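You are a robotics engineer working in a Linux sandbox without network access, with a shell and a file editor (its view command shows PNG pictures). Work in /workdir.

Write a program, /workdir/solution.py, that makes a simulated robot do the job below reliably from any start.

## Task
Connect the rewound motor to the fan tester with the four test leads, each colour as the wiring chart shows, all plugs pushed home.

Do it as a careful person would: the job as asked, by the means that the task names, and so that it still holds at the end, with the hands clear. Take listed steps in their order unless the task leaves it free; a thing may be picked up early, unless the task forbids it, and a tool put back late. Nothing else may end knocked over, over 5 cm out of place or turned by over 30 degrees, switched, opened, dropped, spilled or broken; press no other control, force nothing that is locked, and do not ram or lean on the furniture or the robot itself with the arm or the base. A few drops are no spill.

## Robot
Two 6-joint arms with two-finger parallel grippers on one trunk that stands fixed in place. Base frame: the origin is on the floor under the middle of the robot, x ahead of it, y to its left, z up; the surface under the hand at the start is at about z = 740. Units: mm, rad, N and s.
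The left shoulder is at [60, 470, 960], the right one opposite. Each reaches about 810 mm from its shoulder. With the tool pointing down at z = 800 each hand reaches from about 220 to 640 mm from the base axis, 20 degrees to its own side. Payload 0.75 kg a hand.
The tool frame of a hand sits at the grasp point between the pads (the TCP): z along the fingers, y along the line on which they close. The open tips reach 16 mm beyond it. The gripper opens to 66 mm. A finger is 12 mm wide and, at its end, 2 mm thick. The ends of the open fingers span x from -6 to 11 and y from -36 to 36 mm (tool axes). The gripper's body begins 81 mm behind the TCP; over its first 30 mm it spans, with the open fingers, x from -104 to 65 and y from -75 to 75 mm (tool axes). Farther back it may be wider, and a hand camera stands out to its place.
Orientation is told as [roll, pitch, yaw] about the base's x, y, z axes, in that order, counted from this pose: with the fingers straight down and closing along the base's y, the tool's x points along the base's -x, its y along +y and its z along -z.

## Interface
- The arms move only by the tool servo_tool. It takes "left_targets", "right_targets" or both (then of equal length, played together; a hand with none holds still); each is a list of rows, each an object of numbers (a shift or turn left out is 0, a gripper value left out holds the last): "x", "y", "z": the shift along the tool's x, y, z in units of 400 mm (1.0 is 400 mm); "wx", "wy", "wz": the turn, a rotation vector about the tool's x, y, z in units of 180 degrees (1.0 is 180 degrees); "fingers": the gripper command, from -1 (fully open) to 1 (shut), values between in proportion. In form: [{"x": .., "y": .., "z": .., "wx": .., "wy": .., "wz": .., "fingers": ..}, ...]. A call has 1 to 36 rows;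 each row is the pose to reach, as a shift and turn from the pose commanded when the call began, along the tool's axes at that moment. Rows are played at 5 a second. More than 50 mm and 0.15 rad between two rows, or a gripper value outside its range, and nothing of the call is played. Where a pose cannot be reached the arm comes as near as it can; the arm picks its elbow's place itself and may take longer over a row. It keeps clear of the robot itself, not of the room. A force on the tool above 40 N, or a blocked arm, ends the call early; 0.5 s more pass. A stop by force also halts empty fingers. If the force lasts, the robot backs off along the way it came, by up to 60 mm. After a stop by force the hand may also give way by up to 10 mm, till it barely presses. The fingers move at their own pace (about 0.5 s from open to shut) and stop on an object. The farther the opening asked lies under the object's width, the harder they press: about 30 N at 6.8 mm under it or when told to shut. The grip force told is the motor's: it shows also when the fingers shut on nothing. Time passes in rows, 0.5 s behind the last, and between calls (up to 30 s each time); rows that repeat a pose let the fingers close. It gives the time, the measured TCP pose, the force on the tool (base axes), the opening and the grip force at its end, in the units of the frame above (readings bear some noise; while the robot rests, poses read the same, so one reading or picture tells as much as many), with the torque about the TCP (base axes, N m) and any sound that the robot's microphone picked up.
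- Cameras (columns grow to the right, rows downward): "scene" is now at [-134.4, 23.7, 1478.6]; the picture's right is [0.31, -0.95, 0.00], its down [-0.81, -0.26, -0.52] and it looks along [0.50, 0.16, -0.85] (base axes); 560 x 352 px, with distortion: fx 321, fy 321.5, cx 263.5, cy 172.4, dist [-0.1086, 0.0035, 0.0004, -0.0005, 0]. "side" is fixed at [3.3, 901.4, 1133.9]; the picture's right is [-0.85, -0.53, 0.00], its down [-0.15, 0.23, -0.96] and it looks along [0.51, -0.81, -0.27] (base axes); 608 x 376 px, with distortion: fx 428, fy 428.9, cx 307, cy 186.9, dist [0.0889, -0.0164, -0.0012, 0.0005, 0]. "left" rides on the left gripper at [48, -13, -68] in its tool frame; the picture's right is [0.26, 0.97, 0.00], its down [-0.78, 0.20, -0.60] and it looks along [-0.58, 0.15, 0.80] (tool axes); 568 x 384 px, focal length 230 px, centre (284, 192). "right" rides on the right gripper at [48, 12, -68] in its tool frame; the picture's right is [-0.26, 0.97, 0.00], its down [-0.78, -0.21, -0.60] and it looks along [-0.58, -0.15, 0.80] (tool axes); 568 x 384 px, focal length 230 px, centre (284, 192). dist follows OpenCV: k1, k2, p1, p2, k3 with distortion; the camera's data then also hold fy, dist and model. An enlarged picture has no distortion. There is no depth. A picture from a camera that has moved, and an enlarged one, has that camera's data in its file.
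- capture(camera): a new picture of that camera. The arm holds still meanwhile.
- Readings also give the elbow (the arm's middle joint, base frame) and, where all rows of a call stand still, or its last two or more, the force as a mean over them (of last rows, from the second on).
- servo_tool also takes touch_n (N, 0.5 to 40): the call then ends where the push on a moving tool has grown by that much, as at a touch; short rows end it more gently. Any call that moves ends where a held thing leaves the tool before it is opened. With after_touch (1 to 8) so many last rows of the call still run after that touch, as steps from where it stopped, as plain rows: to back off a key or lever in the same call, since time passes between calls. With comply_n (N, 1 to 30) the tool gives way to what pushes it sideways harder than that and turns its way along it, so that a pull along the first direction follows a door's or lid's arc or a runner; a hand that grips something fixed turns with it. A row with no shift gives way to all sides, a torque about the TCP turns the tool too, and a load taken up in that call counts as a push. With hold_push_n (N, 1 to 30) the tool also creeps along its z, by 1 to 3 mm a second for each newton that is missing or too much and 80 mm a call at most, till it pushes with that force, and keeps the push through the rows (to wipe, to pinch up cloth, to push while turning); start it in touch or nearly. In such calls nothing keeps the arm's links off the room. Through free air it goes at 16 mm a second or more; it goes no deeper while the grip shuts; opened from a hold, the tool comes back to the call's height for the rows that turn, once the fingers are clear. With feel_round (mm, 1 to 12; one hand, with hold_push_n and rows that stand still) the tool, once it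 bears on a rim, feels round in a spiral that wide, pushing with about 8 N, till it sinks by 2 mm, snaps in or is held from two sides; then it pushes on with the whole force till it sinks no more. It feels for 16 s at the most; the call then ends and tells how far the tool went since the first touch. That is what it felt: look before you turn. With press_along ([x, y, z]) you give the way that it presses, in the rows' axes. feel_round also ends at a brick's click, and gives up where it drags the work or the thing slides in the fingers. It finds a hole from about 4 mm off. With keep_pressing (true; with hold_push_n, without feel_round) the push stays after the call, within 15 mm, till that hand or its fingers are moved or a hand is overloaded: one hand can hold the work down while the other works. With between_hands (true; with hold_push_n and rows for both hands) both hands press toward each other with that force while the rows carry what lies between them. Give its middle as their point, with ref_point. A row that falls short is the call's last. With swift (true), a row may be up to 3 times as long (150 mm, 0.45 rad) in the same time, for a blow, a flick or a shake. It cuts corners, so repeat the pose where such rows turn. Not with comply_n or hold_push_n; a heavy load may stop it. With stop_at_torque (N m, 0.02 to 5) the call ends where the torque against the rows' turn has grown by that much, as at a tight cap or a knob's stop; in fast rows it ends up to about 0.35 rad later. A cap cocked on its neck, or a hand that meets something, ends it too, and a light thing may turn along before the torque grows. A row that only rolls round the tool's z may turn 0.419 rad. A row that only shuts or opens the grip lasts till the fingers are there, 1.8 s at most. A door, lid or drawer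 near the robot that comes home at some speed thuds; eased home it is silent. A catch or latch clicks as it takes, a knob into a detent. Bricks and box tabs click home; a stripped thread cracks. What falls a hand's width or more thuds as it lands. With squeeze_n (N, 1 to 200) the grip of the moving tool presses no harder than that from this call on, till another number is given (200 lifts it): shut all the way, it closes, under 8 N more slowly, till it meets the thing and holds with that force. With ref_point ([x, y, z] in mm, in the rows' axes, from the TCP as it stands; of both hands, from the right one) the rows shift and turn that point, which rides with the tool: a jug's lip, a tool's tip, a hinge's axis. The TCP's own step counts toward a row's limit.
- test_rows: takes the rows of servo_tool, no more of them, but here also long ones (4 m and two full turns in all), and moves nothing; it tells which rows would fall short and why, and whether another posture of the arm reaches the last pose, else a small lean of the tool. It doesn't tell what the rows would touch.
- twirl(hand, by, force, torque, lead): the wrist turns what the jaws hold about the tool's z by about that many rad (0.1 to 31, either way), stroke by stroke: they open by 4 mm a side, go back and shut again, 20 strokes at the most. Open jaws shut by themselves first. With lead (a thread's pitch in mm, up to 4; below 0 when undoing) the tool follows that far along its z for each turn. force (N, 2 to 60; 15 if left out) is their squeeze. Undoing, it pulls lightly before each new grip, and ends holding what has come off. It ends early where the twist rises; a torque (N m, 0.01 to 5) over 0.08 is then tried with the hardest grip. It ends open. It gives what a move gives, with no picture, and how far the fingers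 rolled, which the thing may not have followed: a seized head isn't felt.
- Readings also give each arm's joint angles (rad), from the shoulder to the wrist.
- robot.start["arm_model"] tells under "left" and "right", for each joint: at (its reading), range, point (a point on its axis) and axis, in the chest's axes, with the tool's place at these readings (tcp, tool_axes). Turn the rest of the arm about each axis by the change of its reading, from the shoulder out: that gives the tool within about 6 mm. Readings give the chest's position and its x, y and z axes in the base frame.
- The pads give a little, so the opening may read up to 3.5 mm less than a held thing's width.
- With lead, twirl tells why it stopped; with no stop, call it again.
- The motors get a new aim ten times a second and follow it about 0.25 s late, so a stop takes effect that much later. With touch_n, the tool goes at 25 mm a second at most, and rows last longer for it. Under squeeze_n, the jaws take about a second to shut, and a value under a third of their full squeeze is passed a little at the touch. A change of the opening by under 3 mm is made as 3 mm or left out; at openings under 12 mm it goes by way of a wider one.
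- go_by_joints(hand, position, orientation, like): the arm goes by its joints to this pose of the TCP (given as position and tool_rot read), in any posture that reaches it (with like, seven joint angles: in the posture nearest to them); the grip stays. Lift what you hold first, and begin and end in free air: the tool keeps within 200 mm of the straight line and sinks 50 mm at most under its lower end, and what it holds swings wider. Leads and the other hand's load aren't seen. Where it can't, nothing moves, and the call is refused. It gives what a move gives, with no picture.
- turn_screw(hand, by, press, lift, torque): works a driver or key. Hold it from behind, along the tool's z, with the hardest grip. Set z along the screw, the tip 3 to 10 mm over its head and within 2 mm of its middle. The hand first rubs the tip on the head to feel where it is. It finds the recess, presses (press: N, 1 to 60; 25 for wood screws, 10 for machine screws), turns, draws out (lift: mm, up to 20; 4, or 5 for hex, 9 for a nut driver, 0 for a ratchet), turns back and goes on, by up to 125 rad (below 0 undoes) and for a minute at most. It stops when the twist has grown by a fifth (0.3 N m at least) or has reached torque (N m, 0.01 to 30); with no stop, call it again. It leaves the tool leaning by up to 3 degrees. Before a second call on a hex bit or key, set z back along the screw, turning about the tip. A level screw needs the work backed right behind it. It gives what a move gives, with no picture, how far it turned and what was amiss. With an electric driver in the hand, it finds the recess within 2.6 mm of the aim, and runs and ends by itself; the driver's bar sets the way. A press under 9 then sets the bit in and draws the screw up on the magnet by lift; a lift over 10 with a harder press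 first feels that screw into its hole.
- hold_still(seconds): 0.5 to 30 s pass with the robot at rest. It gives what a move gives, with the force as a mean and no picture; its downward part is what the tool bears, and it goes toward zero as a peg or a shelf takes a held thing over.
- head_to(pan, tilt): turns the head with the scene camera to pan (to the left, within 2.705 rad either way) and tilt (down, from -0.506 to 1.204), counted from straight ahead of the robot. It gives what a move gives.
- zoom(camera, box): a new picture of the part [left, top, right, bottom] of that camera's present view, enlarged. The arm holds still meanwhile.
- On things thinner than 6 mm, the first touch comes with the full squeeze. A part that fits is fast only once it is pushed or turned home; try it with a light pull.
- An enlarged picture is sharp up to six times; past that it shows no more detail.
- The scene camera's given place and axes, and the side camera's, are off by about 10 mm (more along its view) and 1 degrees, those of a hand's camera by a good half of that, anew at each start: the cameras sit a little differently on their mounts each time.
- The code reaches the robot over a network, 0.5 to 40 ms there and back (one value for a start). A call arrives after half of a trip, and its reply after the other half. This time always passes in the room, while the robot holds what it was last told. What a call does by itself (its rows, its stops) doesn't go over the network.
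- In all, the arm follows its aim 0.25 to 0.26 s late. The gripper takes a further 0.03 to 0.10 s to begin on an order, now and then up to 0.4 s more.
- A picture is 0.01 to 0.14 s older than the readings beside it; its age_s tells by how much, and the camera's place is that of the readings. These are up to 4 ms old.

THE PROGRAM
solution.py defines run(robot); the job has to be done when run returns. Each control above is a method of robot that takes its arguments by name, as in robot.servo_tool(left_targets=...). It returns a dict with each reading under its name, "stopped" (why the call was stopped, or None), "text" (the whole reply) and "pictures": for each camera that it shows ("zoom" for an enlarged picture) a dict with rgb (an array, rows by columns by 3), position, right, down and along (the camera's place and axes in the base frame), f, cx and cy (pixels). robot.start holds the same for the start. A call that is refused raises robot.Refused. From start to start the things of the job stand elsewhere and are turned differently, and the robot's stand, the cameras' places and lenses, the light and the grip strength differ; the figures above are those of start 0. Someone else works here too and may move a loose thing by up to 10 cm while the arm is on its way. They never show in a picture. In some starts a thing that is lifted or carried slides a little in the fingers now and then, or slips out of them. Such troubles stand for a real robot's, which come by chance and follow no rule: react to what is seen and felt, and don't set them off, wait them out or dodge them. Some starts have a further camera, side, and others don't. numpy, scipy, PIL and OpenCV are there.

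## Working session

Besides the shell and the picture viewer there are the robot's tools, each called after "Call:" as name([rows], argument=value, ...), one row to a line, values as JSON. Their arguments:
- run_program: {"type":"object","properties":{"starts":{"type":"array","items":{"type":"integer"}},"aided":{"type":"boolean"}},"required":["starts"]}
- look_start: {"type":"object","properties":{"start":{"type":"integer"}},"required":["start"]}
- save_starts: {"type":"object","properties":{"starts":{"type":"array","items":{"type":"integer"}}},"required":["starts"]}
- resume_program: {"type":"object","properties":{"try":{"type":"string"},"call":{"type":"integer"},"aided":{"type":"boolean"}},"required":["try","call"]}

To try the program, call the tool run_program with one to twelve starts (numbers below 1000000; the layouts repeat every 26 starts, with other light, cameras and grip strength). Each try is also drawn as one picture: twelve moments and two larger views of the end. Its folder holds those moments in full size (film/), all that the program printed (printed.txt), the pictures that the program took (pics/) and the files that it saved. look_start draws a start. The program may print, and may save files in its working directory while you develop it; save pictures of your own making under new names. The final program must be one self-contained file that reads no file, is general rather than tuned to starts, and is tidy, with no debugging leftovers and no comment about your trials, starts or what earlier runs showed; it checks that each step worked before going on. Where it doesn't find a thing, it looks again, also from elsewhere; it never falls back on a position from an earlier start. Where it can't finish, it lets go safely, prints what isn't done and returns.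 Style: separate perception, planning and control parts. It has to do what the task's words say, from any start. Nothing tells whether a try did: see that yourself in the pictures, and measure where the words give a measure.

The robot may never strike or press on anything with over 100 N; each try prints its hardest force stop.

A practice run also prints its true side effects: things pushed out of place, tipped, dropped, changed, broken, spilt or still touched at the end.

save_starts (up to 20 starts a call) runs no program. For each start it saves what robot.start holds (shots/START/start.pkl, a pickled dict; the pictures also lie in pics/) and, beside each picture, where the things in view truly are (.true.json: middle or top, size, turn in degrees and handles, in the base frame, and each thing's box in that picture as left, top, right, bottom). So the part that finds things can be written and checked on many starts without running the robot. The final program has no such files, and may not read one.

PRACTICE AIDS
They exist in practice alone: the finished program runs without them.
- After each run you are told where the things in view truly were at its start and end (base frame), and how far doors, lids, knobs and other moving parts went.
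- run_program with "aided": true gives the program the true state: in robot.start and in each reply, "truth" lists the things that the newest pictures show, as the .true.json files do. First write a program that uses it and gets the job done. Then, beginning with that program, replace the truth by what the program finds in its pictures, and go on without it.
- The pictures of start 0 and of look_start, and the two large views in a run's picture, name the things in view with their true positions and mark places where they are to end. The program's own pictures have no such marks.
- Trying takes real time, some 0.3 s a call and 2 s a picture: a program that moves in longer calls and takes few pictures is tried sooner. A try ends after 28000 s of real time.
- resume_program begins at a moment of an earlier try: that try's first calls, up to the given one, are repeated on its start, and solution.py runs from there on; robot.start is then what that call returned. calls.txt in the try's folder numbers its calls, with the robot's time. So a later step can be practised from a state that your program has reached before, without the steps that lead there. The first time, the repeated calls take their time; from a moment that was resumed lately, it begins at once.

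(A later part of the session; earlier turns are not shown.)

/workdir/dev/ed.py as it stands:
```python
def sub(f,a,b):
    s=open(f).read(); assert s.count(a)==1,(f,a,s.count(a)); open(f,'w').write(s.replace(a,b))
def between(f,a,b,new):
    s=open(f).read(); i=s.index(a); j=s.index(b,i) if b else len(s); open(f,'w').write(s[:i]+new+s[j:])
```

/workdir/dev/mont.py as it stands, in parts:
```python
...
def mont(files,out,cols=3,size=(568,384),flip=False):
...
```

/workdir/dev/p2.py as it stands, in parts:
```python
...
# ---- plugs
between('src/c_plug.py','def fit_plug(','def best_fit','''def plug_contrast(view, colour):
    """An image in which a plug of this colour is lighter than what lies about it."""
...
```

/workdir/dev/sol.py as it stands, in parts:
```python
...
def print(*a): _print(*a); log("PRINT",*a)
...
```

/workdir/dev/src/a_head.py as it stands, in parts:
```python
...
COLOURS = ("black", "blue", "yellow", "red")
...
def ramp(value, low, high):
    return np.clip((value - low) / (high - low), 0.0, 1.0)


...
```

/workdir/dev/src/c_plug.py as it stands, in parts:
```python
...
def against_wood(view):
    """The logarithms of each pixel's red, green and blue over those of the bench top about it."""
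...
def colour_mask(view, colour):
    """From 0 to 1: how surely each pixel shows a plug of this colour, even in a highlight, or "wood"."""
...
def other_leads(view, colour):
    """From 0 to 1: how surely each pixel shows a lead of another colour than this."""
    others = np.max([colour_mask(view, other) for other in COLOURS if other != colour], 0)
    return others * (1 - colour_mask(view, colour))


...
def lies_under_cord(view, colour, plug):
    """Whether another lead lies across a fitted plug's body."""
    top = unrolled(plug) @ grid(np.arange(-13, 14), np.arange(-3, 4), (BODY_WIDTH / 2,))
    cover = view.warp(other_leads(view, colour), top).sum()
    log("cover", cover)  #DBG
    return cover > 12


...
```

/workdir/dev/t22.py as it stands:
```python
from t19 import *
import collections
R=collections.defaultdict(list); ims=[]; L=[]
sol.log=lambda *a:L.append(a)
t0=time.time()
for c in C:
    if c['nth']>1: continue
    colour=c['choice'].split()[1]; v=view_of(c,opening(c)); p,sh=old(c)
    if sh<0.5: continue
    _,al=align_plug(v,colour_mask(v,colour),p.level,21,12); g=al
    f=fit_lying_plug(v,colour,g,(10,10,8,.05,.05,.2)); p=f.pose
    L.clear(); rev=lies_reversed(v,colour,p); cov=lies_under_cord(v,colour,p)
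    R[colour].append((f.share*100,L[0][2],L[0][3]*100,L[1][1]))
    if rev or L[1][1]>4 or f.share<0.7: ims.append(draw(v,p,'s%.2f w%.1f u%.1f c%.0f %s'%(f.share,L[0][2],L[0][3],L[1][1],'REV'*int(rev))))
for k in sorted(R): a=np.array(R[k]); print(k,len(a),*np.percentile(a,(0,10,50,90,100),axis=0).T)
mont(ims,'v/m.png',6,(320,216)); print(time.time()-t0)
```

```bash
cd /workdir/dev; python3 - <<'E'
from ed import *
sub('src/c_plug.py','''    others = np.max([colour_mask(view, other) for other in COLOURS if other != colour], 0)
    return others * (1 - colour_mask(view, colour))''','''    masks = {name: colour_mask(view, name) for name in COLOURS}
    masks["black"] *= 1 if colour == "black" else ramp(against_wood(view)[..., 1], -0.3, -0.6)
    own = masks.pop(colour)
    return np.max(list(masks.values()), 0) * (1 - own)''')
sub('src/c_plug.py','return cover > 12','return cover > 15')
E
./build.sh; timeout 550 python3 t22.py
```

```text
black 82 [ 73.1  87.5  95.9 100.  100. ] [0.  0.3 6.5 7.1 8.4] [  0.   82.3 100.  100.  100. ] [0. 0. 0. 0. 0.]
blue 88 [ 73.5  87.3 100.  100.  100. ] [0.  4.7 6.4 6.7 7.6] [ 48.9  92.9  97.6 100.  100. ] [ 0.   0.   0.   0.  39.7]
red 52 [ 74.3  87.4  99.1 100.  100. ] [6.3 6.4 6.5 6.9 7.8] [ 60.9 100.  100.  100.  100. ] [0. 0. 0. 0. 0.]
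yellow 56 [ 70.1  85.4  98.8 100.  100. ] [0.  6.6 6.8 7.7 8.2] [  0. 100. 100. 100. 100.] [0. 0. 0. 0. 0.]
56.97736215591431
```

```bash
cd /workdir; grep -h "^sight" runs/04[02]*/log.txt runs/033*/log.txt | python3 -c "
import sys,re,numpy as np
D=[]
for l in sys.stdin:
    n=[float(x) for x in re.findall(r'-?\d+\.?\d*',l)]
    if len(n)>=5: D.append(np.hypot(n[1],n[2]))
print(len(D),np.percentile(D,(10,50,90,95,99,100)), sorted(np.round(D))[-10:])"
```

```text
143 [ 5.64260595 23.52126697 43.27607374 48.57131735 53.86036477 57.62377981] [np.float64(47.0), np.float64(47.0), np.float64(49.0), np.float64(49.0), np.float64(50.0), np.float64(50.0), np.float64(51.0), np.float64(53.0), np.float64(55.0), np.float64(58.0)]
```

Call:
run_program(starts=[3,7,9,10,11,12])

```text
start 3: the program ran to its end; ended at 940 s after 586 calls; force stops 2, the hardest at 40 N; side effects: none; picture: runs/045_start3/film.png
truly, at the start (base frame, mm): yellow test lead middle [371.0, 111.0, 743.0]; yellow test plug middle [388.0, 383.0, 746.0], turned -9.0 degrees; yellow test plug middle [345.0, -158.0, 746.0], turned -178.0 degrees; black test lead middle [468.0, 157.0, 743.0]; black test plug middle [428.0, 415.0, 746.0], turned 126.0 degrees; black test plug middle [509.0, -99.0, 746.0], turned -35.0 degrees; red test lead middle [382.0, 8.0, 743.0]; red test plug middle [356.0, 277.0, 746.0], turned -100.0 degrees; red test plug middle [415.0, -260.0, 746.0], turned -32.0 degrees; blue test lead middle [476.0, 91.0, 743.0]; blue test plug middle [503.0, 350.0, 746.0], turned -77.0 degrees; blue test plug middle [456.0, -167.0, 746.0], turned -121.0 degrees; rewound motor middle [596.0, 171.0, 805.0], turned -83.0 degrees; fan tester middle [624.0, -74.0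, 815.0], turned -98.0 degrees
truly, at the end (base frame, mm): yellow test lead middle [404.0, 35.0, 758.0]; yellow test plug middle [518.0, 93.0, 788.0], turned 95.0 degrees; yellow test plug middle [543.0, -87.0, 788.0], turned -99.0 degrees; black test lead middle [466.0, 92.0, 764.0]; black test plug middle [508.0, 184.0, 788.0], turned -82.0 degrees; black test plug middle [556.0, 5.0, 788.0], turned 83.0 degrees; red test lead middle [409.0, 40.0, 761.0]; red test plug middle [502.0, 230.0, 788.0], turned -82.0 degrees; red test plug middle [538.0, -132.0, 788.0], turned -99.0 degrees; blue test lead middle [409.0, 54.0, 757.0]; blue test plug middle [513.0, 139.0, 788.0], turned -82.0 degrees; blue test plug middle [550.0, -41.0, 788.0], turned -99.0 degrees; knurled thumb screw middle [342.0, -572.0, 757.0], turned -90.0 degrees; knurled thumb screw middle [388.0, -572.0, 757.0], turned -90.0 degrees; cabin fan rotor middle [387.0, -424.0, 754.0], turned -50.0 degrees; cabin fan rear guard middle [570.0, -510.0, 762.0], turned -78.0 degrees
Setback: the left arm was stopped: stopped in row 9 (left hand): the force on the tool passed its limit at 40 N (the readings are from after the stop); the commanded pose is now the measured one.
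Setback: the left arm was stopped: stopped in row 8 (left hand): the force on the tool passed its limit at 40 N (the readings are from after the stop); the commanded pose is now the measured one.
Setback: the black plug lies the other way round.
Setback: the black plug is not where it was seen.
All eight plugs are home, as the wiring chart shows.

start 7: the program ran to its end; ended at 775 s after 521 calls; force stops 0; side effects: none; picture: runs/045_start7/film.png
truly, at the start (base frame, mm): yellow test lead middle [254.0, 100.0, 743.0]; yellow test plug middle [294.0, 369.0, 746.0], turned -25.0 degrees; yellow test plug middle [208.0, -168.0, 746.0], turned 62.0 degrees; black test lead middle [261.0, 24.0, 743.0]; black test plug middle [226.0, 281.0, 746.0], turned -81.0 degrees; black test plug middle [289.0, -231.0, 746.0], turned -11.0 degrees; red test lead middle [341.0, 87.0, 744.0]; red test plug middle [377.0, 350.0, 746.0], turned -87.0 degrees; red test plug middle [352.0, -133.0, 749.0], turned -26.0 degrees; blue test lead middle [341.0, -48.0, 743.0]; blue test plug middle [349.0, 210.0, 746.0], turned 161.0 degrees; blue test plug middle [320.0, -303.0, 746.0], turned -11.0 degrees; rewound motor middle [507.0, 118.0, 805.0], turned -90.0 degrees; fan tester middle [503.0, -128.0, 815.0], turned -103.0 degrees; wiring chart middle [713.0, 5.0, 928.0], turned -93.0 degrees; cabin fan rotor middle [287.0, -474.0, 754.0], turned -50.0 degrees
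truly, at the end (base frame, mm): yellow test lead middle [292.0, -6.0, 761.0]; yellow test plug middle [422.0, 50.0, 788.0], turned -89.0 degrees; yellow test plug middle [422.0, -138.0, 788.0], turned -98.0 degrees; black test lead middle [301.0, 55.0, 761.0]; black test plug middle [421.0, 142.0, 788.0], turned -88.0 degrees; black test plug middle [438.0, -47.0, 788.0], turned -102.0 degrees; red test lead middle [311.0, 8.0, 759.0]; red test plug middle [422.0, 188.0, 788.0], turned -87.0 degrees; red test plug middle [412.0, -183.0, 788.0], turned 80.0 degrees; blue test lead middle [310.0, -29.0, 759.0]; blue test plug middle [421.0, 96.0, 788.0], turned -88.0 degrees; blue test plug middle [430.0, -93.0, 788.0], turned -102.0 degrees; knurled thumb screw middle [288.0, -622.0, 757.0], turned -90.0 degrees; cabin fan rotor middle [287.0, -474.0, 754.0], turned -50.0 degrees; knurled thumb screw middle [242.0, -622.0, 757.0], turned -90.0 degrees; cabin fan rear guard middle [470.0, -560.0, 762.0], turned -78.0 degrees
Setback: the fingers did not close on the red plug alone.
Setback: the fingers did not close on the red plug alone.
All eight plugs are home, as the wiring chart shows.

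start 9: the program ran to its end; ended at 662 s after 468 calls; force stops 0; side effects: none; picture: runs/045_start9/film.png
truly, at the start (base frame, mm): yellow test lead middle [223.0, 33.0, 743.0]; yellow test plug middle [212.0, 304.0, 746.0], turned -23.0 degrees; yellow test plug middle [233.0, -239.0, 746.0], turned -30.0 degrees; black test lead middle [307.0, -45.0, 744.0]; black test plug middle [296.0, 210.0, 746.0], turned -101.0 degrees; black test plug middle [300.0, -297.0, 746.0], turned -35.0 degrees; red test lead middle [292.0, 16.0, 743.0]; red test plug middle [313.0, 285.0, 746.0], turned -110.0 degrees; red test plug middle [269.0, -248.0, 746.0], turned -71.0 degrees; blue test lead middle [419.0, -77.0, 743.0]; blue test plug middle [366.0, 178.0, 746.0], turned -139.0 degrees; blue test plug middle [476.0, -330.0, 746.0], turned -5.0 degrees; rewound motor middle [527.0, 141.0, 805.0], turned -89.0 degrees; fan tester middle [528.0, -116.0, 815.0], turned -92.0 degrees
truly, at the end (base frame, mm): yellow test lead middle [310.0, -23.0, 761.0]; yellow test plug middle [441.0, 75.0, 788.0], turned -94.0 degrees; yellow test plug middle [449.0, -137.0, 788.0], turned -93.0 degrees; black test lead middle [320.0, 64.0, 760.0]; black test plug middle [442.0, 167.0, 788.0], turned -88.0 degrees; black test plug middle [451.0, -45.0, 788.0], turned 90.0 degrees; red test lead middle [350.0, 15.0, 760.0]; red test plug middle [442.0, 213.0, 788.0], turned -88.0 degrees; red test plug middle [448.0, -182.0, 788.0], turned -93.0 degrees; blue test lead middle [341.0, -1.0, 757.0]; blue test plug middle [442.0, 121.0, 788.0], turned -89.0 degrees; blue test plug middle [451.0, -91.0, 788.0], turned -92.0 degrees; knurled thumb screw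 middle [288.0, -622.0, 757.0], turned -90.0 degrees; cabin fan rotor middle [287.0, -474.0, 754.0], turned -50.0 degrees; knurled thumb screw middle [242.0, -622.0, 757.0], turned -90.0 degrees; cabin fan rear guard middle [470.0, -560.0, 762.0], turned -78.0 degrees
All eight plugs are home, as the wiring chart shows.

start 10: the program ran to its end; ended at 680 s after 472 calls; force stops 0; side effects: none; picture: runs/045_start10/film.png
truly, at the start (base frame, mm): yellow test lead middle [297.0, 197.0, 743.0]; yellow test plug middle [294.0, 469.0, 746.0], turned -25.0 degrees; yellow test plug middle [301.0, -75.0, 746.0], turned -32.0 degrees; black test lead middle [328.0, 57.0, 743.0]; black test plug middle [347.0, 317.0, 746.0], turned -100.0 degrees; black test plug middle [310.0, -202.0, 746.0], turned -32.0 degrees; red test lead middle [396.0, 124.0, 743.0]; red test plug middle [401.0, 397.0, 746.0], turned -121.0 degrees; red test plug middle [394.0, -147.0, 746.0], turned -24.0 degrees; blue test lead middle [481.0, 44.0, 743.0]; blue test plug middle [426.0, 298.0, 746.0], turned -139.0 degrees; blue test plug middle [539.0, -209.0, 746.0], turned -5.0 degrees; rewound motor middle [571.0, 236.0, 805.0], turned -79.0 degrees; fan tester middle [588.0, -11.0, 815.0], turned -86.0 degrees; cabin fan rotor middle [337.0, -374.0, 754.0], turned -50.0 degrees; wiring chart middle [776.0, 136.0, 928.0], turned -90.0 degrees
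truly, at the end (base frame, mm): yellow test lead middle [368.0, 53.0, 760.0]; yellow test plug middle [499.0, 152.0, 788.0], turned 99.0 degrees; yellow test plug middle [511.0, -40.0, 788.0], turned -84.0 degrees; black test lead middle [374.0, 115.0, 758.0]; black test plug middle [482.0, 242.0, 788.0], turned -76.0 degrees; black test plug middle [505.0, 52.0, 788.0], turned -87.0 degrees; red test lead middle [393.0, 89.0, 757.0]; red test plug middle [474.0, 288.0, 788.0], turned -71.0 degrees; red test plug middle [515.0, -86.0, 788.0], turned -88.0 degrees; blue test lead middle [383.0, 72.0, 762.0]; blue test plug middle [490.0, 197.0, 788.0], turned 99.0 degrees; blue test plug middle [507.0, 6.0, 788.0], turned -90.0 degrees; knurled thumb screw middle [338.0, -522.0, 757.0], turned -90.0 degrees; knurled thumb screw middle [292.0, -522.0, 757.0], turned -90.0 degrees; cabin fan rotor middle [337.0, -374.0, 754.0], turned -50.0 degrees; cabin fan rear guard middle [520.0, -460.0, 762.0], turned -78.0 degrees
All eight plugs are home, as the wiring chart shows.

start 11: the program ran to its end; ended at 663 s after 486 calls; force stops 0; side effects: none; picture: runs/045_start11/film.png
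truly, at the start (base frame, mm): yellow test lead middle [271.0, 95.0, 743.0]; yellow test plug middle [279.0, 367.0, 746.0], turned -27.0 degrees; yellow test plug middle [262.0, -176.0, 746.0], turned -34.0 degrees; black test lead middle [337.0, 73.0, 743.0]; black test plug middle [355.0, 334.0, 746.0], turned -100.0 degrees; black test plug middle [319.0, -185.0, 746.0], turned -32.0 degrees; red test lead middle [370.0, 39.0, 743.0]; red test plug middle [386.0, 311.0, 746.0], turned -124.0 degrees; red test plug middle [358.0, -232.0, 746.0], turned -27.0 degrees; blue test lead middle [436.0, 91.0, 743.0]; blue test plug middle [457.0, 351.0, 746.0], turned -155.0 degrees; blue test plug middle [419.0, -168.0, 746.0], turned -22.0 degrees; fan tester middle [592.0, -28.0, 815.0], turned -92.0 degrees; cabin fan rotor middle [337.0, -374.0, 754.0], turned -50.0 degrees; rewound motor middle [571.0, 220.0, 805.0], turned -94.0 degrees
truly, at the end (base frame, mm): yellow test lead middle [361.0, 63.0, 761.0]; yellow test plug middle [480.0, 157.0, 788.0], turned 85.0 degrees; yellow test plug middle [512.0, -47.0, 788.0], turned -94.0 degrees; black test lead middle [373.0, 152.0, 762.0]; black test plug middle [487.0, 248.0, 788.0], turned -91.0 degrees; black test plug middle [515.0, 44.0, 788.0], turned 89.0 degrees; red test lead middle [402.0, 99.0, 763.0]; red test plug middle [489.0, 294.0, 788.0], turned -91.0 degrees; red test plug middle [511.0, -93.0, 788.0], turned -93.0 degrees; blue test lead middle [377.0, 95.0, 757.0]; blue test plug middle [484.0, 203.0, 788.0], turned -91.0 degrees; blue test plug middle [515.0, -2.0, 788.0], turned -100.0 degrees; knurled thumb screw middle [338.0, -522.0, 757.0], turned -90.0 degrees; knurled thumb screw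 middle [292.0, -522.0, 757.0], turned -90.0 degrees; cabin fan rotor middle [337.0, -374.0, 754.0], turned -50.0 degrees; cabin fan rear guard middle [520.0, -460.0, 762.0], turned -78.0 degrees
All eight plugs are home, as the wiring chart shows.

start 12: the program ran to its end; ended at 781 s after 566 calls; force stops 0; side effects: none; picture: runs/045_start12/film.png
truly, at the start (base frame, mm): yellow test lead middle [291.0, 76.0, 743.0]; yellow test plug middle [282.0, 348.0, 746.0], turned -23.0 degrees; yellow test plug middle [301.0, -196.0, 746.0], turned -30.0 degrees; black test lead middle [352.0, 2.0, 743.0]; black test plug middle [349.0, 262.0, 746.0], turned -95.0 degrees; black test plug middle [356.0, -258.0, 746.0], turned -27.0 degrees; red test lead middle [388.0, 128.0, 743.0]; red test plug middle [380.0, 401.0, 746.0], turned -119.0 degrees; red test plug middle [399.0, -142.0, 746.0], turned -22.0 degrees; blue test lead middle [449.0, 18.0, 743.0]; blue test plug middle [431.0, 278.0, 746.0], turned -147.0 degrees; blue test plug middle [471.0, -241.0, 746.0], turned -13.0 degrees; rewound motor middle [559.0, 168.0, 805.0], turned -74.0 degrees; fan tester middle [539.0, -79.0, 815.0], turned -88.0 degrees
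truly, at the end (base frame, mm): yellow test lead middle [343.0, 3.0, 762.0]; yellow test plug middle [493.0, 102.0, 788.0], turned -86.0 degrees; yellow test plug middle [461.0, -105.0, 788.0], turned -88.0 degrees; black test lead middle [420.0, 12.0, 780.0]; black test plug middle [481.0, 193.0, 788.0], turned -81.0 degrees; black test plug middle [458.0, -13.0, 788.0], turned -89.0 degrees; red test lead middle [372.0, 41.0, 757.0]; red test plug middle [474.0, 239.0, 788.0], turned -82.0 degrees; red test plug middle [463.0, -151.0, 788.0], turned -90.0 degrees; blue test lead middle [391.0, -4.0, 764.0]; blue test plug middle [487.0, 148.0, 788.0], turned -81.0 degrees; blue test plug middle [459.0, -59.0, 788.0], turned 92.0 degrees; knurled thumb screw middle [338.0, -572.0, 757.0], turned -90.0 degrees; knurled thumb screw middle [292.0, -572.0, 757.0], turned -90.0 degrees; cabin fan rotor middle [337.0, -424.0, 754.0], turned -50.0 degrees; cabin fan rear guard middle [520.0, -510.0, 762.0], turned -78.0 degrees
All eight plugs are home, as the wiring chart shows.
```

```bash
cd /workdir/dev; python3 summ.py 045 | cut -c1-330
```

```text
== 045_start3
  bla/t r t15 r-35 s165 TOW28 @19 a(-0 4 2) sw2 w2 lay aside ([430.   30.  746.5] -90.00)
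  blu/m l t20 r-20 s-30 @50 a(-4 0 1) sw16 w12 i0/12 z-1 p3 e3(-0.8 0.4)>(8.6 -0.3 0.0) SNAP F5 L381 d19
  blu/t r t30 r15 s15 @100 a(-1 1 1) sw12 w12 i10/7 z-1 p9 e6(0.6 0.4)>(8.4 0.0 -0.0) SNAP F5 L502 d13
  bla/m l t20 r-15 s0 @161 a(-2 1 2) sw14 w12 i0/12 z0 p1 e2(0.5 -0.3)>(7.1 -0.1 -0.3) SNAP F6 L333 d19
  bla/t l t35 r0 s15 @209 [STOP the force on the tool passed its  214] <<Setback: the left arm was stopped: stopped in row 9 (left hand): the force on the to>>
  bla/t l t30 r5 s15 @220 [STOP the force on the tool passed its  225] <<Setback: the left arm was stopped: stopped in row 8 (left hand): the force on the to>>
  bla/t r t15 r0 s180 TOW28 @231 a(-2 -1 3) sw12 w12 lay aside ([330.   10.  746.5] -112.37)
  yel/m l t20 r0 s0 @260 a(-6 -2 5) a(-2 -1 4) sw13 w12 i0/12 z-0 p1 e4(0.1 0.6)>(8.8 -0.2 -0.1) SNAP F6 L427 d12
  red/t r t25 r0 s0 @318 a(4 0 2) sw12 w12 i5/12 z-0 p4 e6(0.1 -0.3)>(7.5 -0.0 0.0) SNAP F6 L410 d12
  red/m l t20 r0 s0 @372 a(-2 0 3) sw12 w12 i0/12 z0 p2 e2(-0.0 0.7)>(7.0 -0.3 -0.0) SNAP F5 L289 d19
  yel/t r t30 r0 s15 @419 a(-3 3 2) sw12 w12 i5/12 z-1 p9 e4(-0.1 -0.0)>(6.9 -0.1 0.0) SNAP F7 L455 d11
  bla/t l t30 r5 s15 @476 <<Setback: the black plug lies the other way round.>>
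  bla/t l t35 r5 s15 @489 <<Setback: the black plug is not where it was seen.>>
  bla/t r t0 r0 s0 TOW0 @498 a(-1 0 2) sw12 w12 lay aside ([310.   30.  746.5] -168.59)
  bla/t l t30 r5 s15 @527 a(-2 4 0) sw12 w12 i-10/12 z0 p10 e4(-0.3 0.8)>(6.5 -0.9 -0.3) SNAP F8 L388 d18 <<All eight plugs are home, as the wiring chart shows.>>
== 045_start7
  blu/m l t20 r-10 s0 @20 a(1 -1 0) sw13 w12 i0/12 z0 p1 e4(0.6 -0.0)>(8.2 0.1 -0.5) SNAP F6 L375 d15
  bla/t r t30 r0 s0 @74 a(0 1 1) sw13 w12 i5/12 z0 p10 z0 p10 e1(0.2 -0.0)>(7.0 0.8 -0.1) SNAP F8 L499 d13
  blu/t r t25 r5 s15 @126 a(1 -0 0) sw13 w12 i0/12 z1 p5 e5(0.2 -0.1)>(5.0 0.7 -0.4) SNAP F9 L450 d15
  red/m l t20 r-5 s0 @186 a(2 1 1) sw13 w12 i5/12 z1 p0 e2(-0.2 -0.6)>(6.0 0.4 -0.9) SNAP F7 L286 d17
  yel/m l t20 r0 s0 @238 a(-0 -1 1) sw12 w12 i0/12 z-0 p0 e2(0.2 0.7)>(7.3 0.2 -1.4) SNAP F6 L420 d15
  red/t r t25 r5 s0 @287
  red/t r t-30 r35 s-15 TOW28 @291 a(0 1 2) sw0 w0 <<Setback: the fingers did not close on the red plug alone.>>
  red/t r t25 r10 s0 @317
  red/t r t-30 r35 s-15 TOW28 @321 a(1 1 2) sw0 w0 <<Setback: the fingers did not close on the red plug alone.>>
  red/t r t35 r0 s0 TOW0 @349
  red/t r t25 r5 s0 @353 a(0 -1 1) sw13 w12 i0/12 z1 p5 e3(-0.0 -0.1)>(6.8 0.8 -0.3) SNAP F7 L360 d15
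  bla/m l t20 r20 s15 @408 a(0 -0 0) sw12 w12 i5/12 z-0 p0 e3(-0.1 0.1)>(7.6 0.3 -0.4) SNAP F5 L329 d14
  yel/t r t25 r-20 s-15 @468 a(-0 0 1) sw12 w12 i0/12 z1 p4 e2(-0.8 -0.1)>(3.9 0.9 -1.4) SNAP F7 L393 d15 <<All eight plugs are home, as the wiring chart shows.>>
== 045_start9
  blu/m l t20 r-10 s-15 @22 a(2 1 0) sw12 w12 i0/12 z1 p-0 e3(0.6 0.3)>(6.9 -0.2 0.3) SNAP F6 L351 d13
  blu/t r t-30 r10 s0 TOW28 @72 a(-1 1 2) sw3 w3 lay aside ([ 310.  -110.   746.5] -63.64)
  blu/t r t25 r20 s15 @101 ROLLED -15.13 8.63 -15.00 a(-2 0 -2) sw12 w12 i0/12 z-0 p7 e3(-0.4 -0.8)>(5.4 -0.2 0.0) SNAP F9 L398 d15
  bla/m l t20 r0 s0 @163 a(1 -0 2) sw12 w12 i5/12 z-1 p-0 e4(0.1 0.4)>(5.9 0.0 0.0) SNAP F6 L306 d13
  bla/t r t25 r0 s0 @215 a(-2 1 1) sw13 w12 i0/12 z0 p5 e1(-0.1 0.4)>(7.9 -0.2 -0.3) SNAP F6 L443 d13
  red/m l t20 r0 s0 @264 a(2 0 0) sw12 w12 i5/12 z1 p-0 e3(0.3 -0.1)>(4.3 -0.4 -0.4) SNAP F8 L260 d16
  red/t r t25 r-10 s0 @318 a(-2 1 0) sw12 w12 i0/12 z-0 p5 e4(0.1 0.0)>(7.4 0.2 0.0) SNAP F6 L307 d14
  yel/t r t25 r-20 s-15 @372 a(-0 -1 1) sw12 w12 i0/12 z-1 p5 e1(-0.3 0.6)>(7.3 0.3 -0.2) SNAP F6 L352 d14
  yel/m l t20 r20 s15 @423 a(-1 -1 1) sw15 w12 i0/12 z-0 p-0 e2(0.5 -0.1)>(8.0 -0.5 -0.1) SNAP F5 L394 d13 <<All eight plugs are home, as the wiring chart shows.>>
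== 045_start10
  blu/m l t20 r-15 s-15 @19 a(-2 -0 1) sw15 w12 i0/12 z1 p1 e7(0.1 0.5)>(7.7 0.1 -0.7) SNAP F6 L339 d13
  blu/t r t-30 r10 s0 TOW28 @75 a(-1 3 1) sw2 w2 lay aside ([330.   10.  746.5] -65.11)
  red/m l t20 r-5 s-15 @109 a(1 2 0) sw13 w12 i10/12 z1 p0 e2(-0.6 0.7)>(7.5 0.4 -0.6) SNAP F6 L246 d16
  bla/m l t20 r0 s0 @158 a(1 3 0) sw13 w12 i5/12 z1 p-0 e2(0.3 0.5)>(8.1 0.1 -0.7) SNAP F5 L295 d14
  red/t r t25 r0 s0 @208 a(-1 -1 2) sw13 w12 i0/12 z-1 p8 e1(0.0 0.4)>(7.5 0.3 0.7) SNAP F7 L357 d17
  bla/t l t25 r10 s0 @259 a(-1 -0 2) sw12 w12 i-5/12 z0 p5 e4(-0.4 -0.7)>(8.1 -0.2 -0.7) SNAP F6 L438 d14
  blu/t l t25 r10 s15 @313 ROLLED 25.46 2.42 15.00 a(0 1 -2) sw12 w12 i-10/12 z-0 p6 e1(0.1 0.0)>(7.9 -0.2 -0.3) SNAP F5 L485 d13
  yel/m l t30 r0 s0 @366 a(-2 1 1) sw21 w12 i0/12 z-0 p10 e2(0.1 -0.3)>(8.4 0.3 -0.1) SNAP F7 L384 d13
  yel/t r t25 r0 s0 @415 a(-3 1 3) sw13 w12 i0/12 z-0 p6 e4(0.6 0.7)>(7.2 -0.1 0.4) SNAP F8 L399 d17 <<All eight plugs are home, as the wiring chart shows.>>
== 045_start11
  blu/m l t20 r-20 s-15 @19 a(-2 -1 1) sw16 w12 i5/12 z1 p0 e2(0.3 -0.6)>(8.1 0.3 0.4) SNAP F5 L242 d13
  blu/t r t35 r5 s15 @69 a(-0 0 1) sw13 w12 i15/12 z-1 p15 e10(0.7 -0.4)>(7.9 0.3 0.3) SNAP F6 L480 d14
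  bla/m l t20 r0 s0 @134 a(-1 -2 1) sw13 w12 i5/12 z1 p-0 e7(-0.2 -0.9)>(6.8 0.8 -0.1) SNAP F7 L197 d15
  red/m l t20 r-5 s0 @192 a(0 1 0) sw13 w12 i5/12 z1 p0 e4(-0.7 -0.5)>(6.4 0.1 0.1) SNAP F5 L152 d12
  red/t r t25 r5 s15 @240 a(-1 1 1) sw13 w12 i5/12 z0 p5 e4(0.1 -0.5)>(7.3 0.0 -0.0) SNAP F6 L391 d14
  bla/t l t30 r0 s0 @296 a(-7 3 5) a(-1 1 3) sw13 w12 i-5/12 z-2 p10 e7(-0.7 0.5)>(7.5 0.1 0.5) SNAP F8 L410 d15
  yel/m l t20 r5 s0 @374 a(1 -3 -1) sw13 w12 i0/12 z1 p0 e6(-0.1 -0.5)>(6.7 0.0 -0.4) SNAP F9 L287 d16
  yel/t r t30 r-10 s0 @433 a(-1 -1 -0) sw13 w12 i5/12 z-0 p10 e2(0.2 0.1)>(7.4 0.2 0.2) SNAP F7 L433 d14 <<All eight plugs are home, as the wiring chart shows.>>
== 045_start12
  blu/m l t20 r-20 s-15 @20 a(-0 -2 1) sw15 w12 i-10/12 z-1 p0 e4(-0.3 0.2)>(6.4 -0.7 -0.3) SNAP F6 L449 d11
  blu/t r t-30 r0 s0 TOW28 @70 a(-0 -1 2) sw2 w2 lay aside ([330.  -70.  746.5] -81.82)
  bla/m l t20 r0 s0 @99 a(2 -1 1) sw12 w12 i0/12 z0 p-2 e2(-0.5 -0.1)>(7.1 -0.4 -0.2) SNAP F6 L401 d13
  bla/t r t25 r0 s0 @150 a(-6 1 2) sw13 w12 i0/12 z0 p4 e3(0.5 0.2)>(7.3 -0.2 -1.0) SNAP F6 L437 d14
  blu/t r t25 r-5 s-15 @201 a(0 0 -1) sw12 w12 i0/12 z1 p7 e1(0.5 -0.6)>(7.6 -0.3 -0.8) SNAP F6 L391 d14
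  red/m l t20 r0 s0 @253 a(-3 -2 5) a(2 -1 1) sw12 w12 i0/12 z1 p-0 e2(0.2 0.4)>(7.3 -0.6 -0.2) NO F6 L355 d21 NO F7 L347 d25
  RESEAT red motor call 323 z-0 p-0 SNAP F5 L310 d12
  red/t r t25 r15 s15 @347 a(-1 -0 1) sw12 w12 i0/12 z0 p5 e2(0.4 0.9)>(6.0 -0.2 -0.9) SNAP F7 L300 d13
  yel/t r t25 r-5 s0 @400 a(2 0 1) sw12 w12 i0/12 z1 p4 e5(-0.0 0.2)>(7.9 -0.3 -0.5) SNAP F6 L345 d15
  yel/m l t15 r10 s0 @455 a(-1 -4 2) sw12 w12 i-20/12 z1 p-6 z1 p-6 z1 p-6 e12(0.1 0.6)>(-1.9 -1.9 -0.2) e4(0.3 0.9)>(2.4 -1.6 -0.2) e6(-0.5 0.6)>(6.0 -1.5 -2.8) NO F8 L434 d17 <<All eight plugs are home, as the wiring chart shows.>>
```

View /workdir/runs/045_start12/film.png

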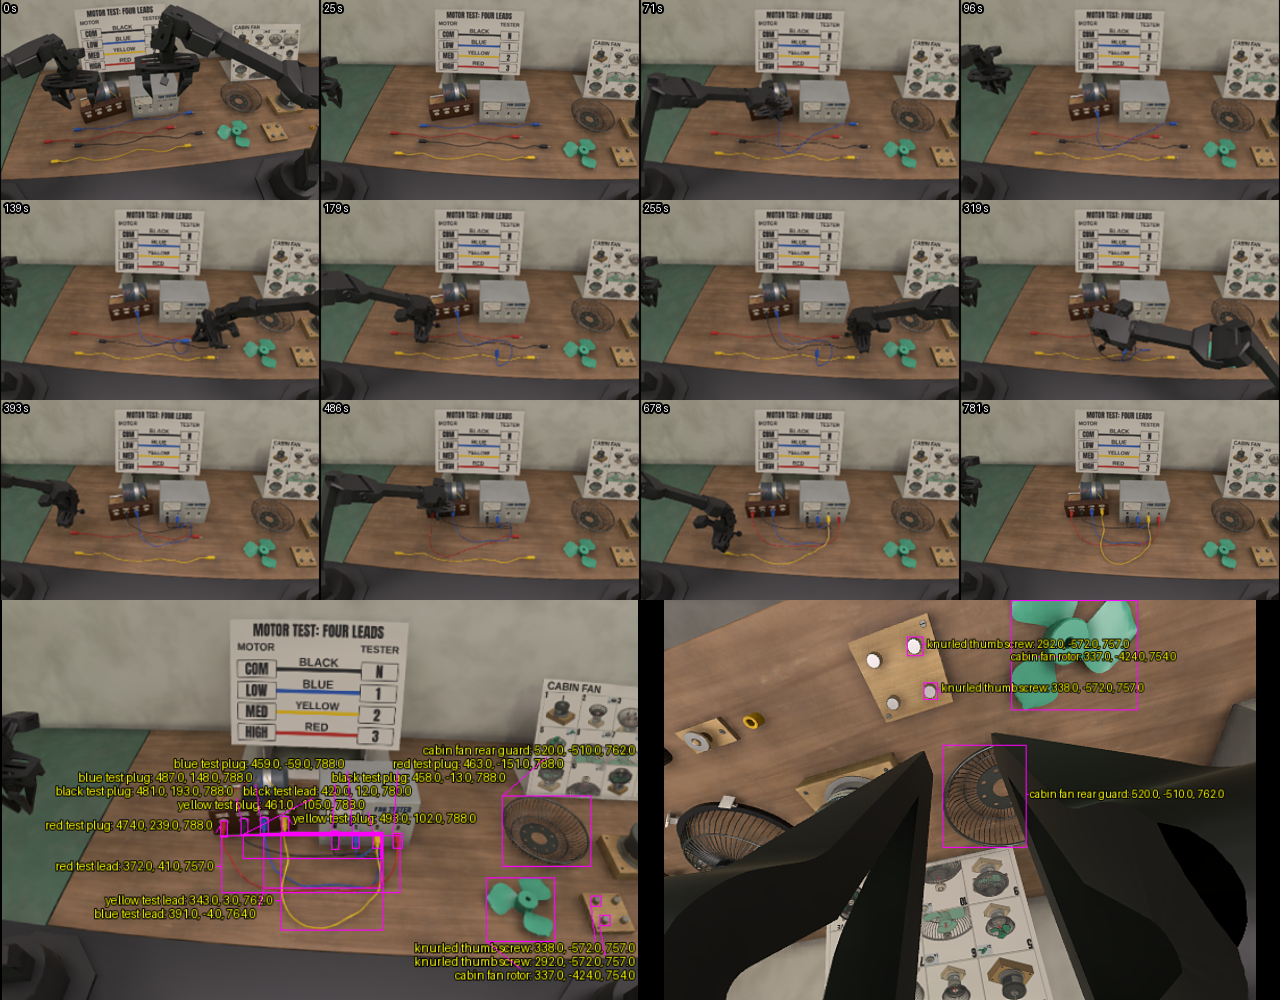

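```bash
cd /workdir/runs/045_start3; grep -n "CHOICE" log.txt | head -20; awk '/CHOICE.*call 209/,/CHOICE.*call 231/' log.txt | cut -c1-200; sed -n 208,232p calls.txt | cut -c1-220
```

```text
12:CHOICE black tester 0.00 (right 15.00 -35.00 165.00 28.00 True) call 19
42:CHOICE blue motor 0.00 (left 20.00 -20.00 -30.00 0.00 False) call 50
102:CHOICE blue tester 0.00 (right 30.00 15.00 15.00 0.00 False) call 100
178:CHOICE black motor 0.00 (left 20.00 -15.00 0.00 0.00 False) call 161
235:CHOICE black tester 0.00 (left 35.00 0.00 15.00 0.00 False) call 209
249:CHOICE black tester 0.00 (left 30.00 5.00 15.00 0.00 False) call 220
263:CHOICE black tester 0.00 (right 15.00 0.00 180.00 28.00 True) call 231
290:CHOICE yellow motor 0.00 (left 20.00 0.00 0.00 0.00 False) call 260
358:CHOICE red tester 0.00 (right 25.00 0.00 0.00 0.00 False) call 318
422:CHOICE red motor 0.00 (left 20.00 0.00 0.00 0.00 False) call 372
476:CHOICE yellow tester 0.00 (right 30.00 0.00 15.00 0.00 False) call 419
544:CHOICE black tester 0.00 (left 30.00 5.00 15.00 0.00 False) call 476
558:CHOICE black tester 0.00 (left 35.00 5.00 15.00 0.00 False) call 489
565:CHOICE black tester 0.00 (right 0.00 0.00 0.00 0 True) call 498
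588:CHOICE black tester 0.00 (left 30.00 5.00 15.00 0.00 False) call 527
CHOICE black tester 0.00 (left 35.00 0.00 15.00 0.00 False) call 209
sight ((1.21 [ 18.  -44.5   0. ] -163.00))
refit [ 416.1 -123.2  748.5] [-112.9   14.7  -13. ] 0.76 69
      d047_plug
direction -1.00 8.52 1.00
cover 0.00
   stopped: stopped in row 9 (left hand): the force on the tool passed its limit at 40 N (the readings are from after the  call 214
TROUBLE the left arm was stopped: stopped in row 9 (left hand): the force on the tool passed its limit at 40 N (the readings are from after the stop); the commanded pose is now the measured one call 2
PRINT Setback: the left arm was stopped: stopped in row 9 (left hand): the force on the tool passed its limit at 40 N (the readings are from after the stop); the commanded pose is now the measured one
track motor 0 0.98 [0. 0. 0.][ 0.  0. -0.]
track tester 0 0.98 [0. 0. 0.][ 0.  0. -0.]
lying black ((1.27 [402.5 -64. ] -115.00) (0.86 [247.5 457. ] 81.50) (0.86 [ 567. -426.] -175.00) (0.85 [ 387.  -332.5] 14.00))
lying yellow ((1.30 [390.5 382.5] 79.00) (1.30 [ 345.  -149.5] -96.00))
lying red ((1.29 [357.  277.5] 93.50) (1.29 [ 414. -250.] -81.50))
CHOICE black tester 0.00 (left 30.00 5.00 15.00 0.00 False) call 220
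sight ((1.29 [  9.5 -65.5   0. ] 4.50))
refit [ 410.5 -115.   755.2] [-110.6   26.8    0.6] 0.69 72
      d048_plug
direction -1.00 10.58 1.00
cover 0.00
   stopped: stopped in row 8 (left hand): the force on the tool passed its limit at 40 N (the readings are from after the  call 225
TROUBLE the left arm was stopped: stopped in row 8 (left hand): the force on the tool passed its limit at 40 N (the readings are from after the stop); the commanded pose is now the measured one call 2
PRINT Setback: the left arm was stopped: stopped in row 8 (left hand): the force on the tool passed its limit at 40 N (the readings are from after the stop); the commanded pose is now the measured one
track motor 0 0.98 [0. 0. 0.][ 0.  0. -0.]
track tester 0 0.98 [0. 0. 0.][ 0.  0. -0.]
lying black ((1.28 [402.5 -64. ] -115.00) (0.87 [248.5 455.5] 86.50) (0.87 [ 568. -425.] -175.00) (0.84 [ 389.5 -332.5] 9.50))
lying yellow ((1.30 [390.5 382.5] 74.00) (1.30 [ 345.  -149.5] -96.00))
lying red ((1.29 [357.  277.5] 93.50) (1.29 [ 414. -250.] -81.50))
CHOICE black tester 0.00 (right 15.00 0.00 180.00 28.00 True) call 231
208 304.2 s zoom
209 304.2 s zoom
210 313.9 s servo_tool
211 318.2 s servo_tool
212 318.2 s zoom
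213 318.3 s zoom
214 321.2 s servo_tool
215 329.0 s servo_tool
216 335.1 s servo_tool
217 335.1 s zoom
218 335.9 s zoom
219 336.6 s zoom
220 336.6 s zoom
221 346.1 s servo_tool
222 350.2 s servo_tool
223 350.3 s zoom
224 350.4 s zoom
225 353.4 s servo_tool
226 361.3 s servo_tool
227 367.2 s servo_tool
228 367.3 s zoom
229 368.0 s zoom
230 368.6 s zoom
231 368.7 s zoom
232 378.5 s servo_tool
```

```bash
cd /workdir/runs/045_start12; awk '/CHOICE.*call 253/,/CHOICE.*call 347/' log.txt | grep -v "edge\|land\|^      d" | cut -c1-150 | head -90; echo ......; tail -60 log.txt | grep -v "edge\|land\|^      d" | cut -c1-150
```

```text
CHOICE red motor 0.00 (left 20.00 0.00 0.00 0.00 False) call 253
sight ((1.30 [26. 26.  0.] 0.00))
refit [386.8 417.3 748.5] [92.6 -2.  -1.1] 1.00 157
direction -1.00 6.59 1.00
cover 0.00
refit [384.7 410.1 747.6] [94.   5.1  1.2] 0.86 155
direction -1.00 6.60 1.00
refit [383.9 410.  747.4] [93.3  1.8 -0.3] 0.99 157
refit [381.6 414.4 743.5] [92.2  4.8 -1.4] 0.74 107
astride -3.43 -1.78 5.32 [-11.4   5.   14. ]
refit [383.8 410.4 746.9] [93.4  3.4 -0.4] 0.87 137
refit [383.9 409.1 747.6] [92.  -0.4 -2.7] 0.75 106
astride 2.46 -0.68 1.01 [-2.1 -0.6 14.5]
soft width 12.30 [1.7 1.1 5.3]
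width 12.00 [0.  1.8 6.7]
held [-1.9  0.1  1.8][-0.  -0.5 -0. ] abs [2.7 0.1 0.8][-0.  -0.5 -0. ] 1.00 56
cover 0.00
track motor 0 0.93 [0. 2. 0.][0. 0. 0.]
insertion 1.37 (12.00 0.00)
lookout 0.79 [29.2 10.6  2.9][ 0.1  0.  -0.3] 0.95 91
words 0.99 0.82 0.00
twist [0. 0. 0.][1.9 0.1 2.3]
held [ 0.2 -0.  -0.3][ 0.  -0.3 -0. ] abs [2.9 0.1 0.5][ 0.  -0.8 -0. ] 0.98 55
measure [-4.  -2.4 -1.7][ 0.1 -0.1 -0.2] 0.97 106
  tip [-10.4   0.8   1. ]
held [0. 0. 0.][ 0.  -0.3 -0. ] abs [2.9 0.1 0.5][ 0.  -1.1 -0. ] 0.96 53
measure [ 0.  -0.2 -0.5][-0. -0. -0.] 0.96 91
  tip [-5.1  0.2  0.4]
  enter -1.00 [-1.2  0.5  0.6] [-4.   6.2  1.9]
  enter 1.50 [1.2 0.2 0.4] [-5.2  6.7  2.1]
  enter 3.50 [ 3.2 -0.3 -0.1] [-5.4  4.9 -0.3]
  enter 5.50 [ 5.7 -0.5 -0.2] [-7.5  5.3  0.7]
  enter 7.00 [ 7.3 -0.6 -0.2] [-8.9  6.2  0.3]
entered? [ 7.3 -0.6 -0.2] [-8.9  6.2  0.3]
  press 4.00 [ 8.4 -1.1 -2.5] [  4.1 -10.  -10.2]
  press 4.51 [13.5  1.3  4.8] [-9.3  8.4  5.2]
  press 5.02 [12.7  1.1 -1. ] [-2.4 -5.6 -4.5]
  press 5.53 [20.7  5.8  4.7] [-14.1  11.9   6.5]
PUSH motor 0 left snap 0 F 5.53 lever 354.67 tip [20.7  5.8  4.7]
  slack [20.   6.3  0.6] [-5.9  7.2  2.4]
held [-1.2  0.1 -0.9][-0.   0.8  0. ] abs [ 1.7  0.2 -0.4][ 0.  -0.3 -0. ] 0.97 57
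measure [ 4.1  6.  -0.3][ 1.1  0.  -0.8] 0.79 63
  tip [13.5  0.3 -1.7]
  press 4.00 [12.  -0.4 -4.6] [  1.5  -6.4 -12.1]
  press 4.51 [17.1  2.9  2.1] [-10.7  13.9  -3.3]
  press 5.02 [15.1  1.7 -3.7] [-3.5 -1.6 -6.9]
  press 5.53 [21.2  5.1  1.8] [-14.8  15.9  -2.4]
  press 6.04 [18.8  4.1 -4.4] [-4.9 -0.7 -5.5]
  press 6.55 [24.9  7.6  2. ] [-15.1  16.6   0.6]
PUSH motor 0 left snap 0 F 6.55 lever 347.06 tip [24.9  7.6  2. ]
  slack [24.2  7.6 -2.1] [-4.5  9.6 -4.6]
track motor 0 0.84 [10.7 19.2  0. ][ 0.   0.  -5.7]
words 0.99 0.76 0.00
inspect red 1.00
track motor 0 0.93 [0.9 1.2 0. ][ 0.   0.  -1.3]
track tester 0 0.96 [ 0. -0.  0.][ 0.  0. -0.]
RESEAT red motor call 323
lookout 0.81 [29.  11.1  3.3][ 0.3 -0.1 -0.2] 0.92 81
words 0.99 0.79 0.00
twist [0. 0. 0.][2.1 0.2 2.1]
standing fit [475.6 236.6 786.5] [11.8 -0.1 11.9] 1.00 169
standing fit [475.9 237.2 786.4] [11.7 -1.6 13.7] 1.00 153
held [-1.2  0.1  2.2][ 0.   0.8 -0.1] abs [-1.2  0.1  2.2][ 0.   0.8 -0.1] 0.86 51
measure [-1.2 -2.1 -3.1][-0.2 -0.   0.1] 1.00 24
  tip [10.3 -0.   0.6]
  press 4.00 [ 9.3 -1.1 -2.2] [ 2.9 -8.3 -6.7]
  press 4.51 [13.   1.2  4.4] [-11.    5.8   4.7]
   heard: snap call 338
  press 5.02 [12.1  0.1 -1.5] [-2.6 -5.5 -2.5]
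PUSH motor 0 left snap 1 F 5.02 lever 309.85 tip [12.1  0.1 -1.5]
  slack [11.8  0.5 -1.5] [ 9.4 -8.3 -6.5]
track motor 0 0.96 [1.8 3.2 0. ][ 0.   0.  -1.3]
track tester 0 0.96 [ 0. -0.  0.][ 0.  0. -0.]
lying yellow ((1.30 [261.5 340. ] 89.00) (1.30 [ 286.5 -212.5] -81.50))
lying red ((1.30 [ 386. -157.] -84.00))
CHOICE red tester 0.00 (right 25.00 15.00 15.00 0.00 False) call 347
......
measure [ 1.  -0.3 -0.6][ 0.4 -0.2  0.2] 0.87 80
  tip [-5.6  0.3  0.9]
  enter -1.00 [-1.9  0.2  1. ] [-7.1  6.6  1. ]
  enter 1.50 [2.3 0.7 1.2] [-4.2  2.6  2.9]
  enter 3.50 [ 2.5 -0.9  0.2] [-8.7  6.2  1.2]
  enter 5.50 [ 2.4 -1.6 -0.2] [-12.4   7.9   1.6]
entered? [ 2.4 -1.6 -0.2] [-12.4   7.9   1.6]
held [-0.  -0.   0.1][ 0.  -0.4 -0. ] abs [-0.6  0.3 -0.3][  0.1 -12.2   0.2] 1.00 76
measure [-2.6 -0.7  2.7][ 0.1 -0.1 -0.1] 0.95 38
  tip [ 5.3 -0.6 -2.4]
MISSED, bias [-1.4 -0.   1.1] [ 5.3 -0.6 -2.4]
held [ 0.   0.  -0.2][ 0. -0. -0.] abs [-0.6  0.3 -0.5][  0.1 -12.2   0.2] 1.00 74
measure [ 1.7  1.3 -1.6][ 0.  -0.1 -0. ] 0.70 28
  tip [ -8.3   3.4 -11.1]
held [ 0.  0. -0.][ 0. -0. -0.] abs [-0.5  0.3 -0.5][  0.1 -12.2   0.2] 0.99 73
measure [ 1.  -0.7 -0.2][ 0.3 -0.1  0.1] 0.85 68
  tip [-4.5  0.8  1.5]
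held [ 0.  0. -0.][ 0. -0. -0.] abs [-0.5  0.3 -0.5][  0.1 -12.2   0.1] 1.00 74
measure [ 0.3  0.2 -0.1][ 0.4 -0.1  0.1] 0.84 86
  tip [-7.2 -0.5  0.6]
  enter -1.00 [-0.9 -0.5  0.2] [-7.1  7.1  1.4]
  enter 1.50 [ 2.2 -0.5  0.3] [-8.5  7.8  2.1]
  enter 3.50 [ 2.2 -1.1  0.1] [-10.6   6.9   2.3]
  enter 5.50 [ 3.3 -1.2 -1.8] [-10.1   5.6   0.7]
  enter 7.00 [ 6.  -1.5 -2.8] [-11.8   7.   -0.5]
entered? [ 6.  -1.5 -2.8] [-11.8   7.   -0.5]
  press 4.00 [ 5.9 -5.  -3.7] [  7.5 -15.8  -9.1]
  press 4.51 [9.7 2.8 0.7] [-15.5  12.7   2.6]
  press 5.02 [ 6.8 -2.4 -2.5] [-1.5 -5.3 -1. ]
  press 5.53 [11.4  2.9  0.6] [-15.3  10.1   2.3]
  press 6.04 [ 8.4 -2.6  1. ] [-2.7 -9.5 -9.3]
  press 6.55 [13.   4.2  0.5] [-18.1  11.9   2.5]
  press 7.06 [16.7 -2.4 12.7] [-13.7  -3.   14.5]
  press 7.57 [17.4  3.7  0.6] [-21.7  12.8   2.8]
PUSH motor 3 left snap 0 F 7.57 lever 433.77 tip [17.4  3.7  0.6]
   heard: snap call 557
  slack [15.9  2.7 -1.3] [-0.5 -2.1 -1.8]
track motor 0 0.93 [4.6 7.4 0. ][ 0.   0.  -2.2]
words 1.00 0.78 0.00
inspect blue 1.00
inspect black 1.00
inspect red 1.00
inspect yellow 1.00
track tester 0 0.93 [ 0. -0.  0.][ 0.  0. -0.]
inspect black 1.00
inspect blue 1.00
inspect red 1.00
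inspect yellow 1.00
PRINT All eight plugs are home, as the wiring chart shows.
```

```bash
cd /workdir/runs/045_start3; ls pics | awk -F_ '$1>=205 && $1<=232' | grep png | tr '\n' ' '; cd /workdir/dev; cat mont.py | head -20
```

```text
207_zoom.png 208_zoom.png 210_zoom.png 213_zoom.png 214_zoom.png 218_zoom.png 219_zoom.png import sys, cv2, numpy as np, glob, os
def mont(files,out,cols=3,size=(568,384),flip=False):
    ims=[]
    for f in files:
        im=cv2.imread(f) if isinstance(f,str) else f
        if flip: im=im[::-1,::-1].copy()
        s=min(size[0]/im.shape[1],size[1]/im.shape[0])
        if abs(s-1)>0.03 or s<1: im=cv2.resize(im,(int(im.shape[1]*s),int(im.shape[0]*s)),interpolation=cv2.INTER_AREA)
        c=np.zeros((size[1],size[0],3),np.uint8); c[:im.shape[0],:im.shape[1]]=im[:size[1],:size[0]]
        if isinstance(f,str): cv2.putText(c,os.path.basename(f)[:-4],(3,size[1]-6),0,0.5,(0,255,255),1)
        ims.append(c)
    while len(ims)%cols: ims.append(np.zeros_like(ims[0]))
    cv2.imwrite(out,np.vstack([np.hstack(ims[i:i+cols]) for i in range(0,len(ims),cols)]))
if __name__=='__main__':
    run=sys.argv[1]; nums=sys.argv[2].split(',')
    d=glob.glob(f'/workdir/runs/{run}*')[0]
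    files=[]
    for n in nums: files+=sorted(glob.glob(f'{d}/pics/{int(n):03d}_*.png'))
    cols=int(sys.argv[3]) if len(sys.argv)>3 else 3
    sc=float(sys.argv[4]) if len(sys.argv)>4 else 1
```

```bash
cd /workdir/dev; python3 -c "
from mont import mont
d='/workdir/runs/045_start3/'
mont([d+'pics/208_zoom.png',d+'pics/210_zoom.png',d+'pics/213_zoom.png',d+'d047_plug.jpg',d+'pics/218_zoom.png',d+'d048_plug.jpg'],'v/m.png',3)"; ls /workdir/runs/045_start3/pics | wc -l;  ls /workdir/runs/045_start3/film
```

```text
414
00_0s.png
01_23s.png
02_69s.png
03_101s.png
04_149s.png
05_192s.png
06_279s.png
07_353s.png
08_513s.png
09_638s.png
10_849s.png
11_940s.png
```

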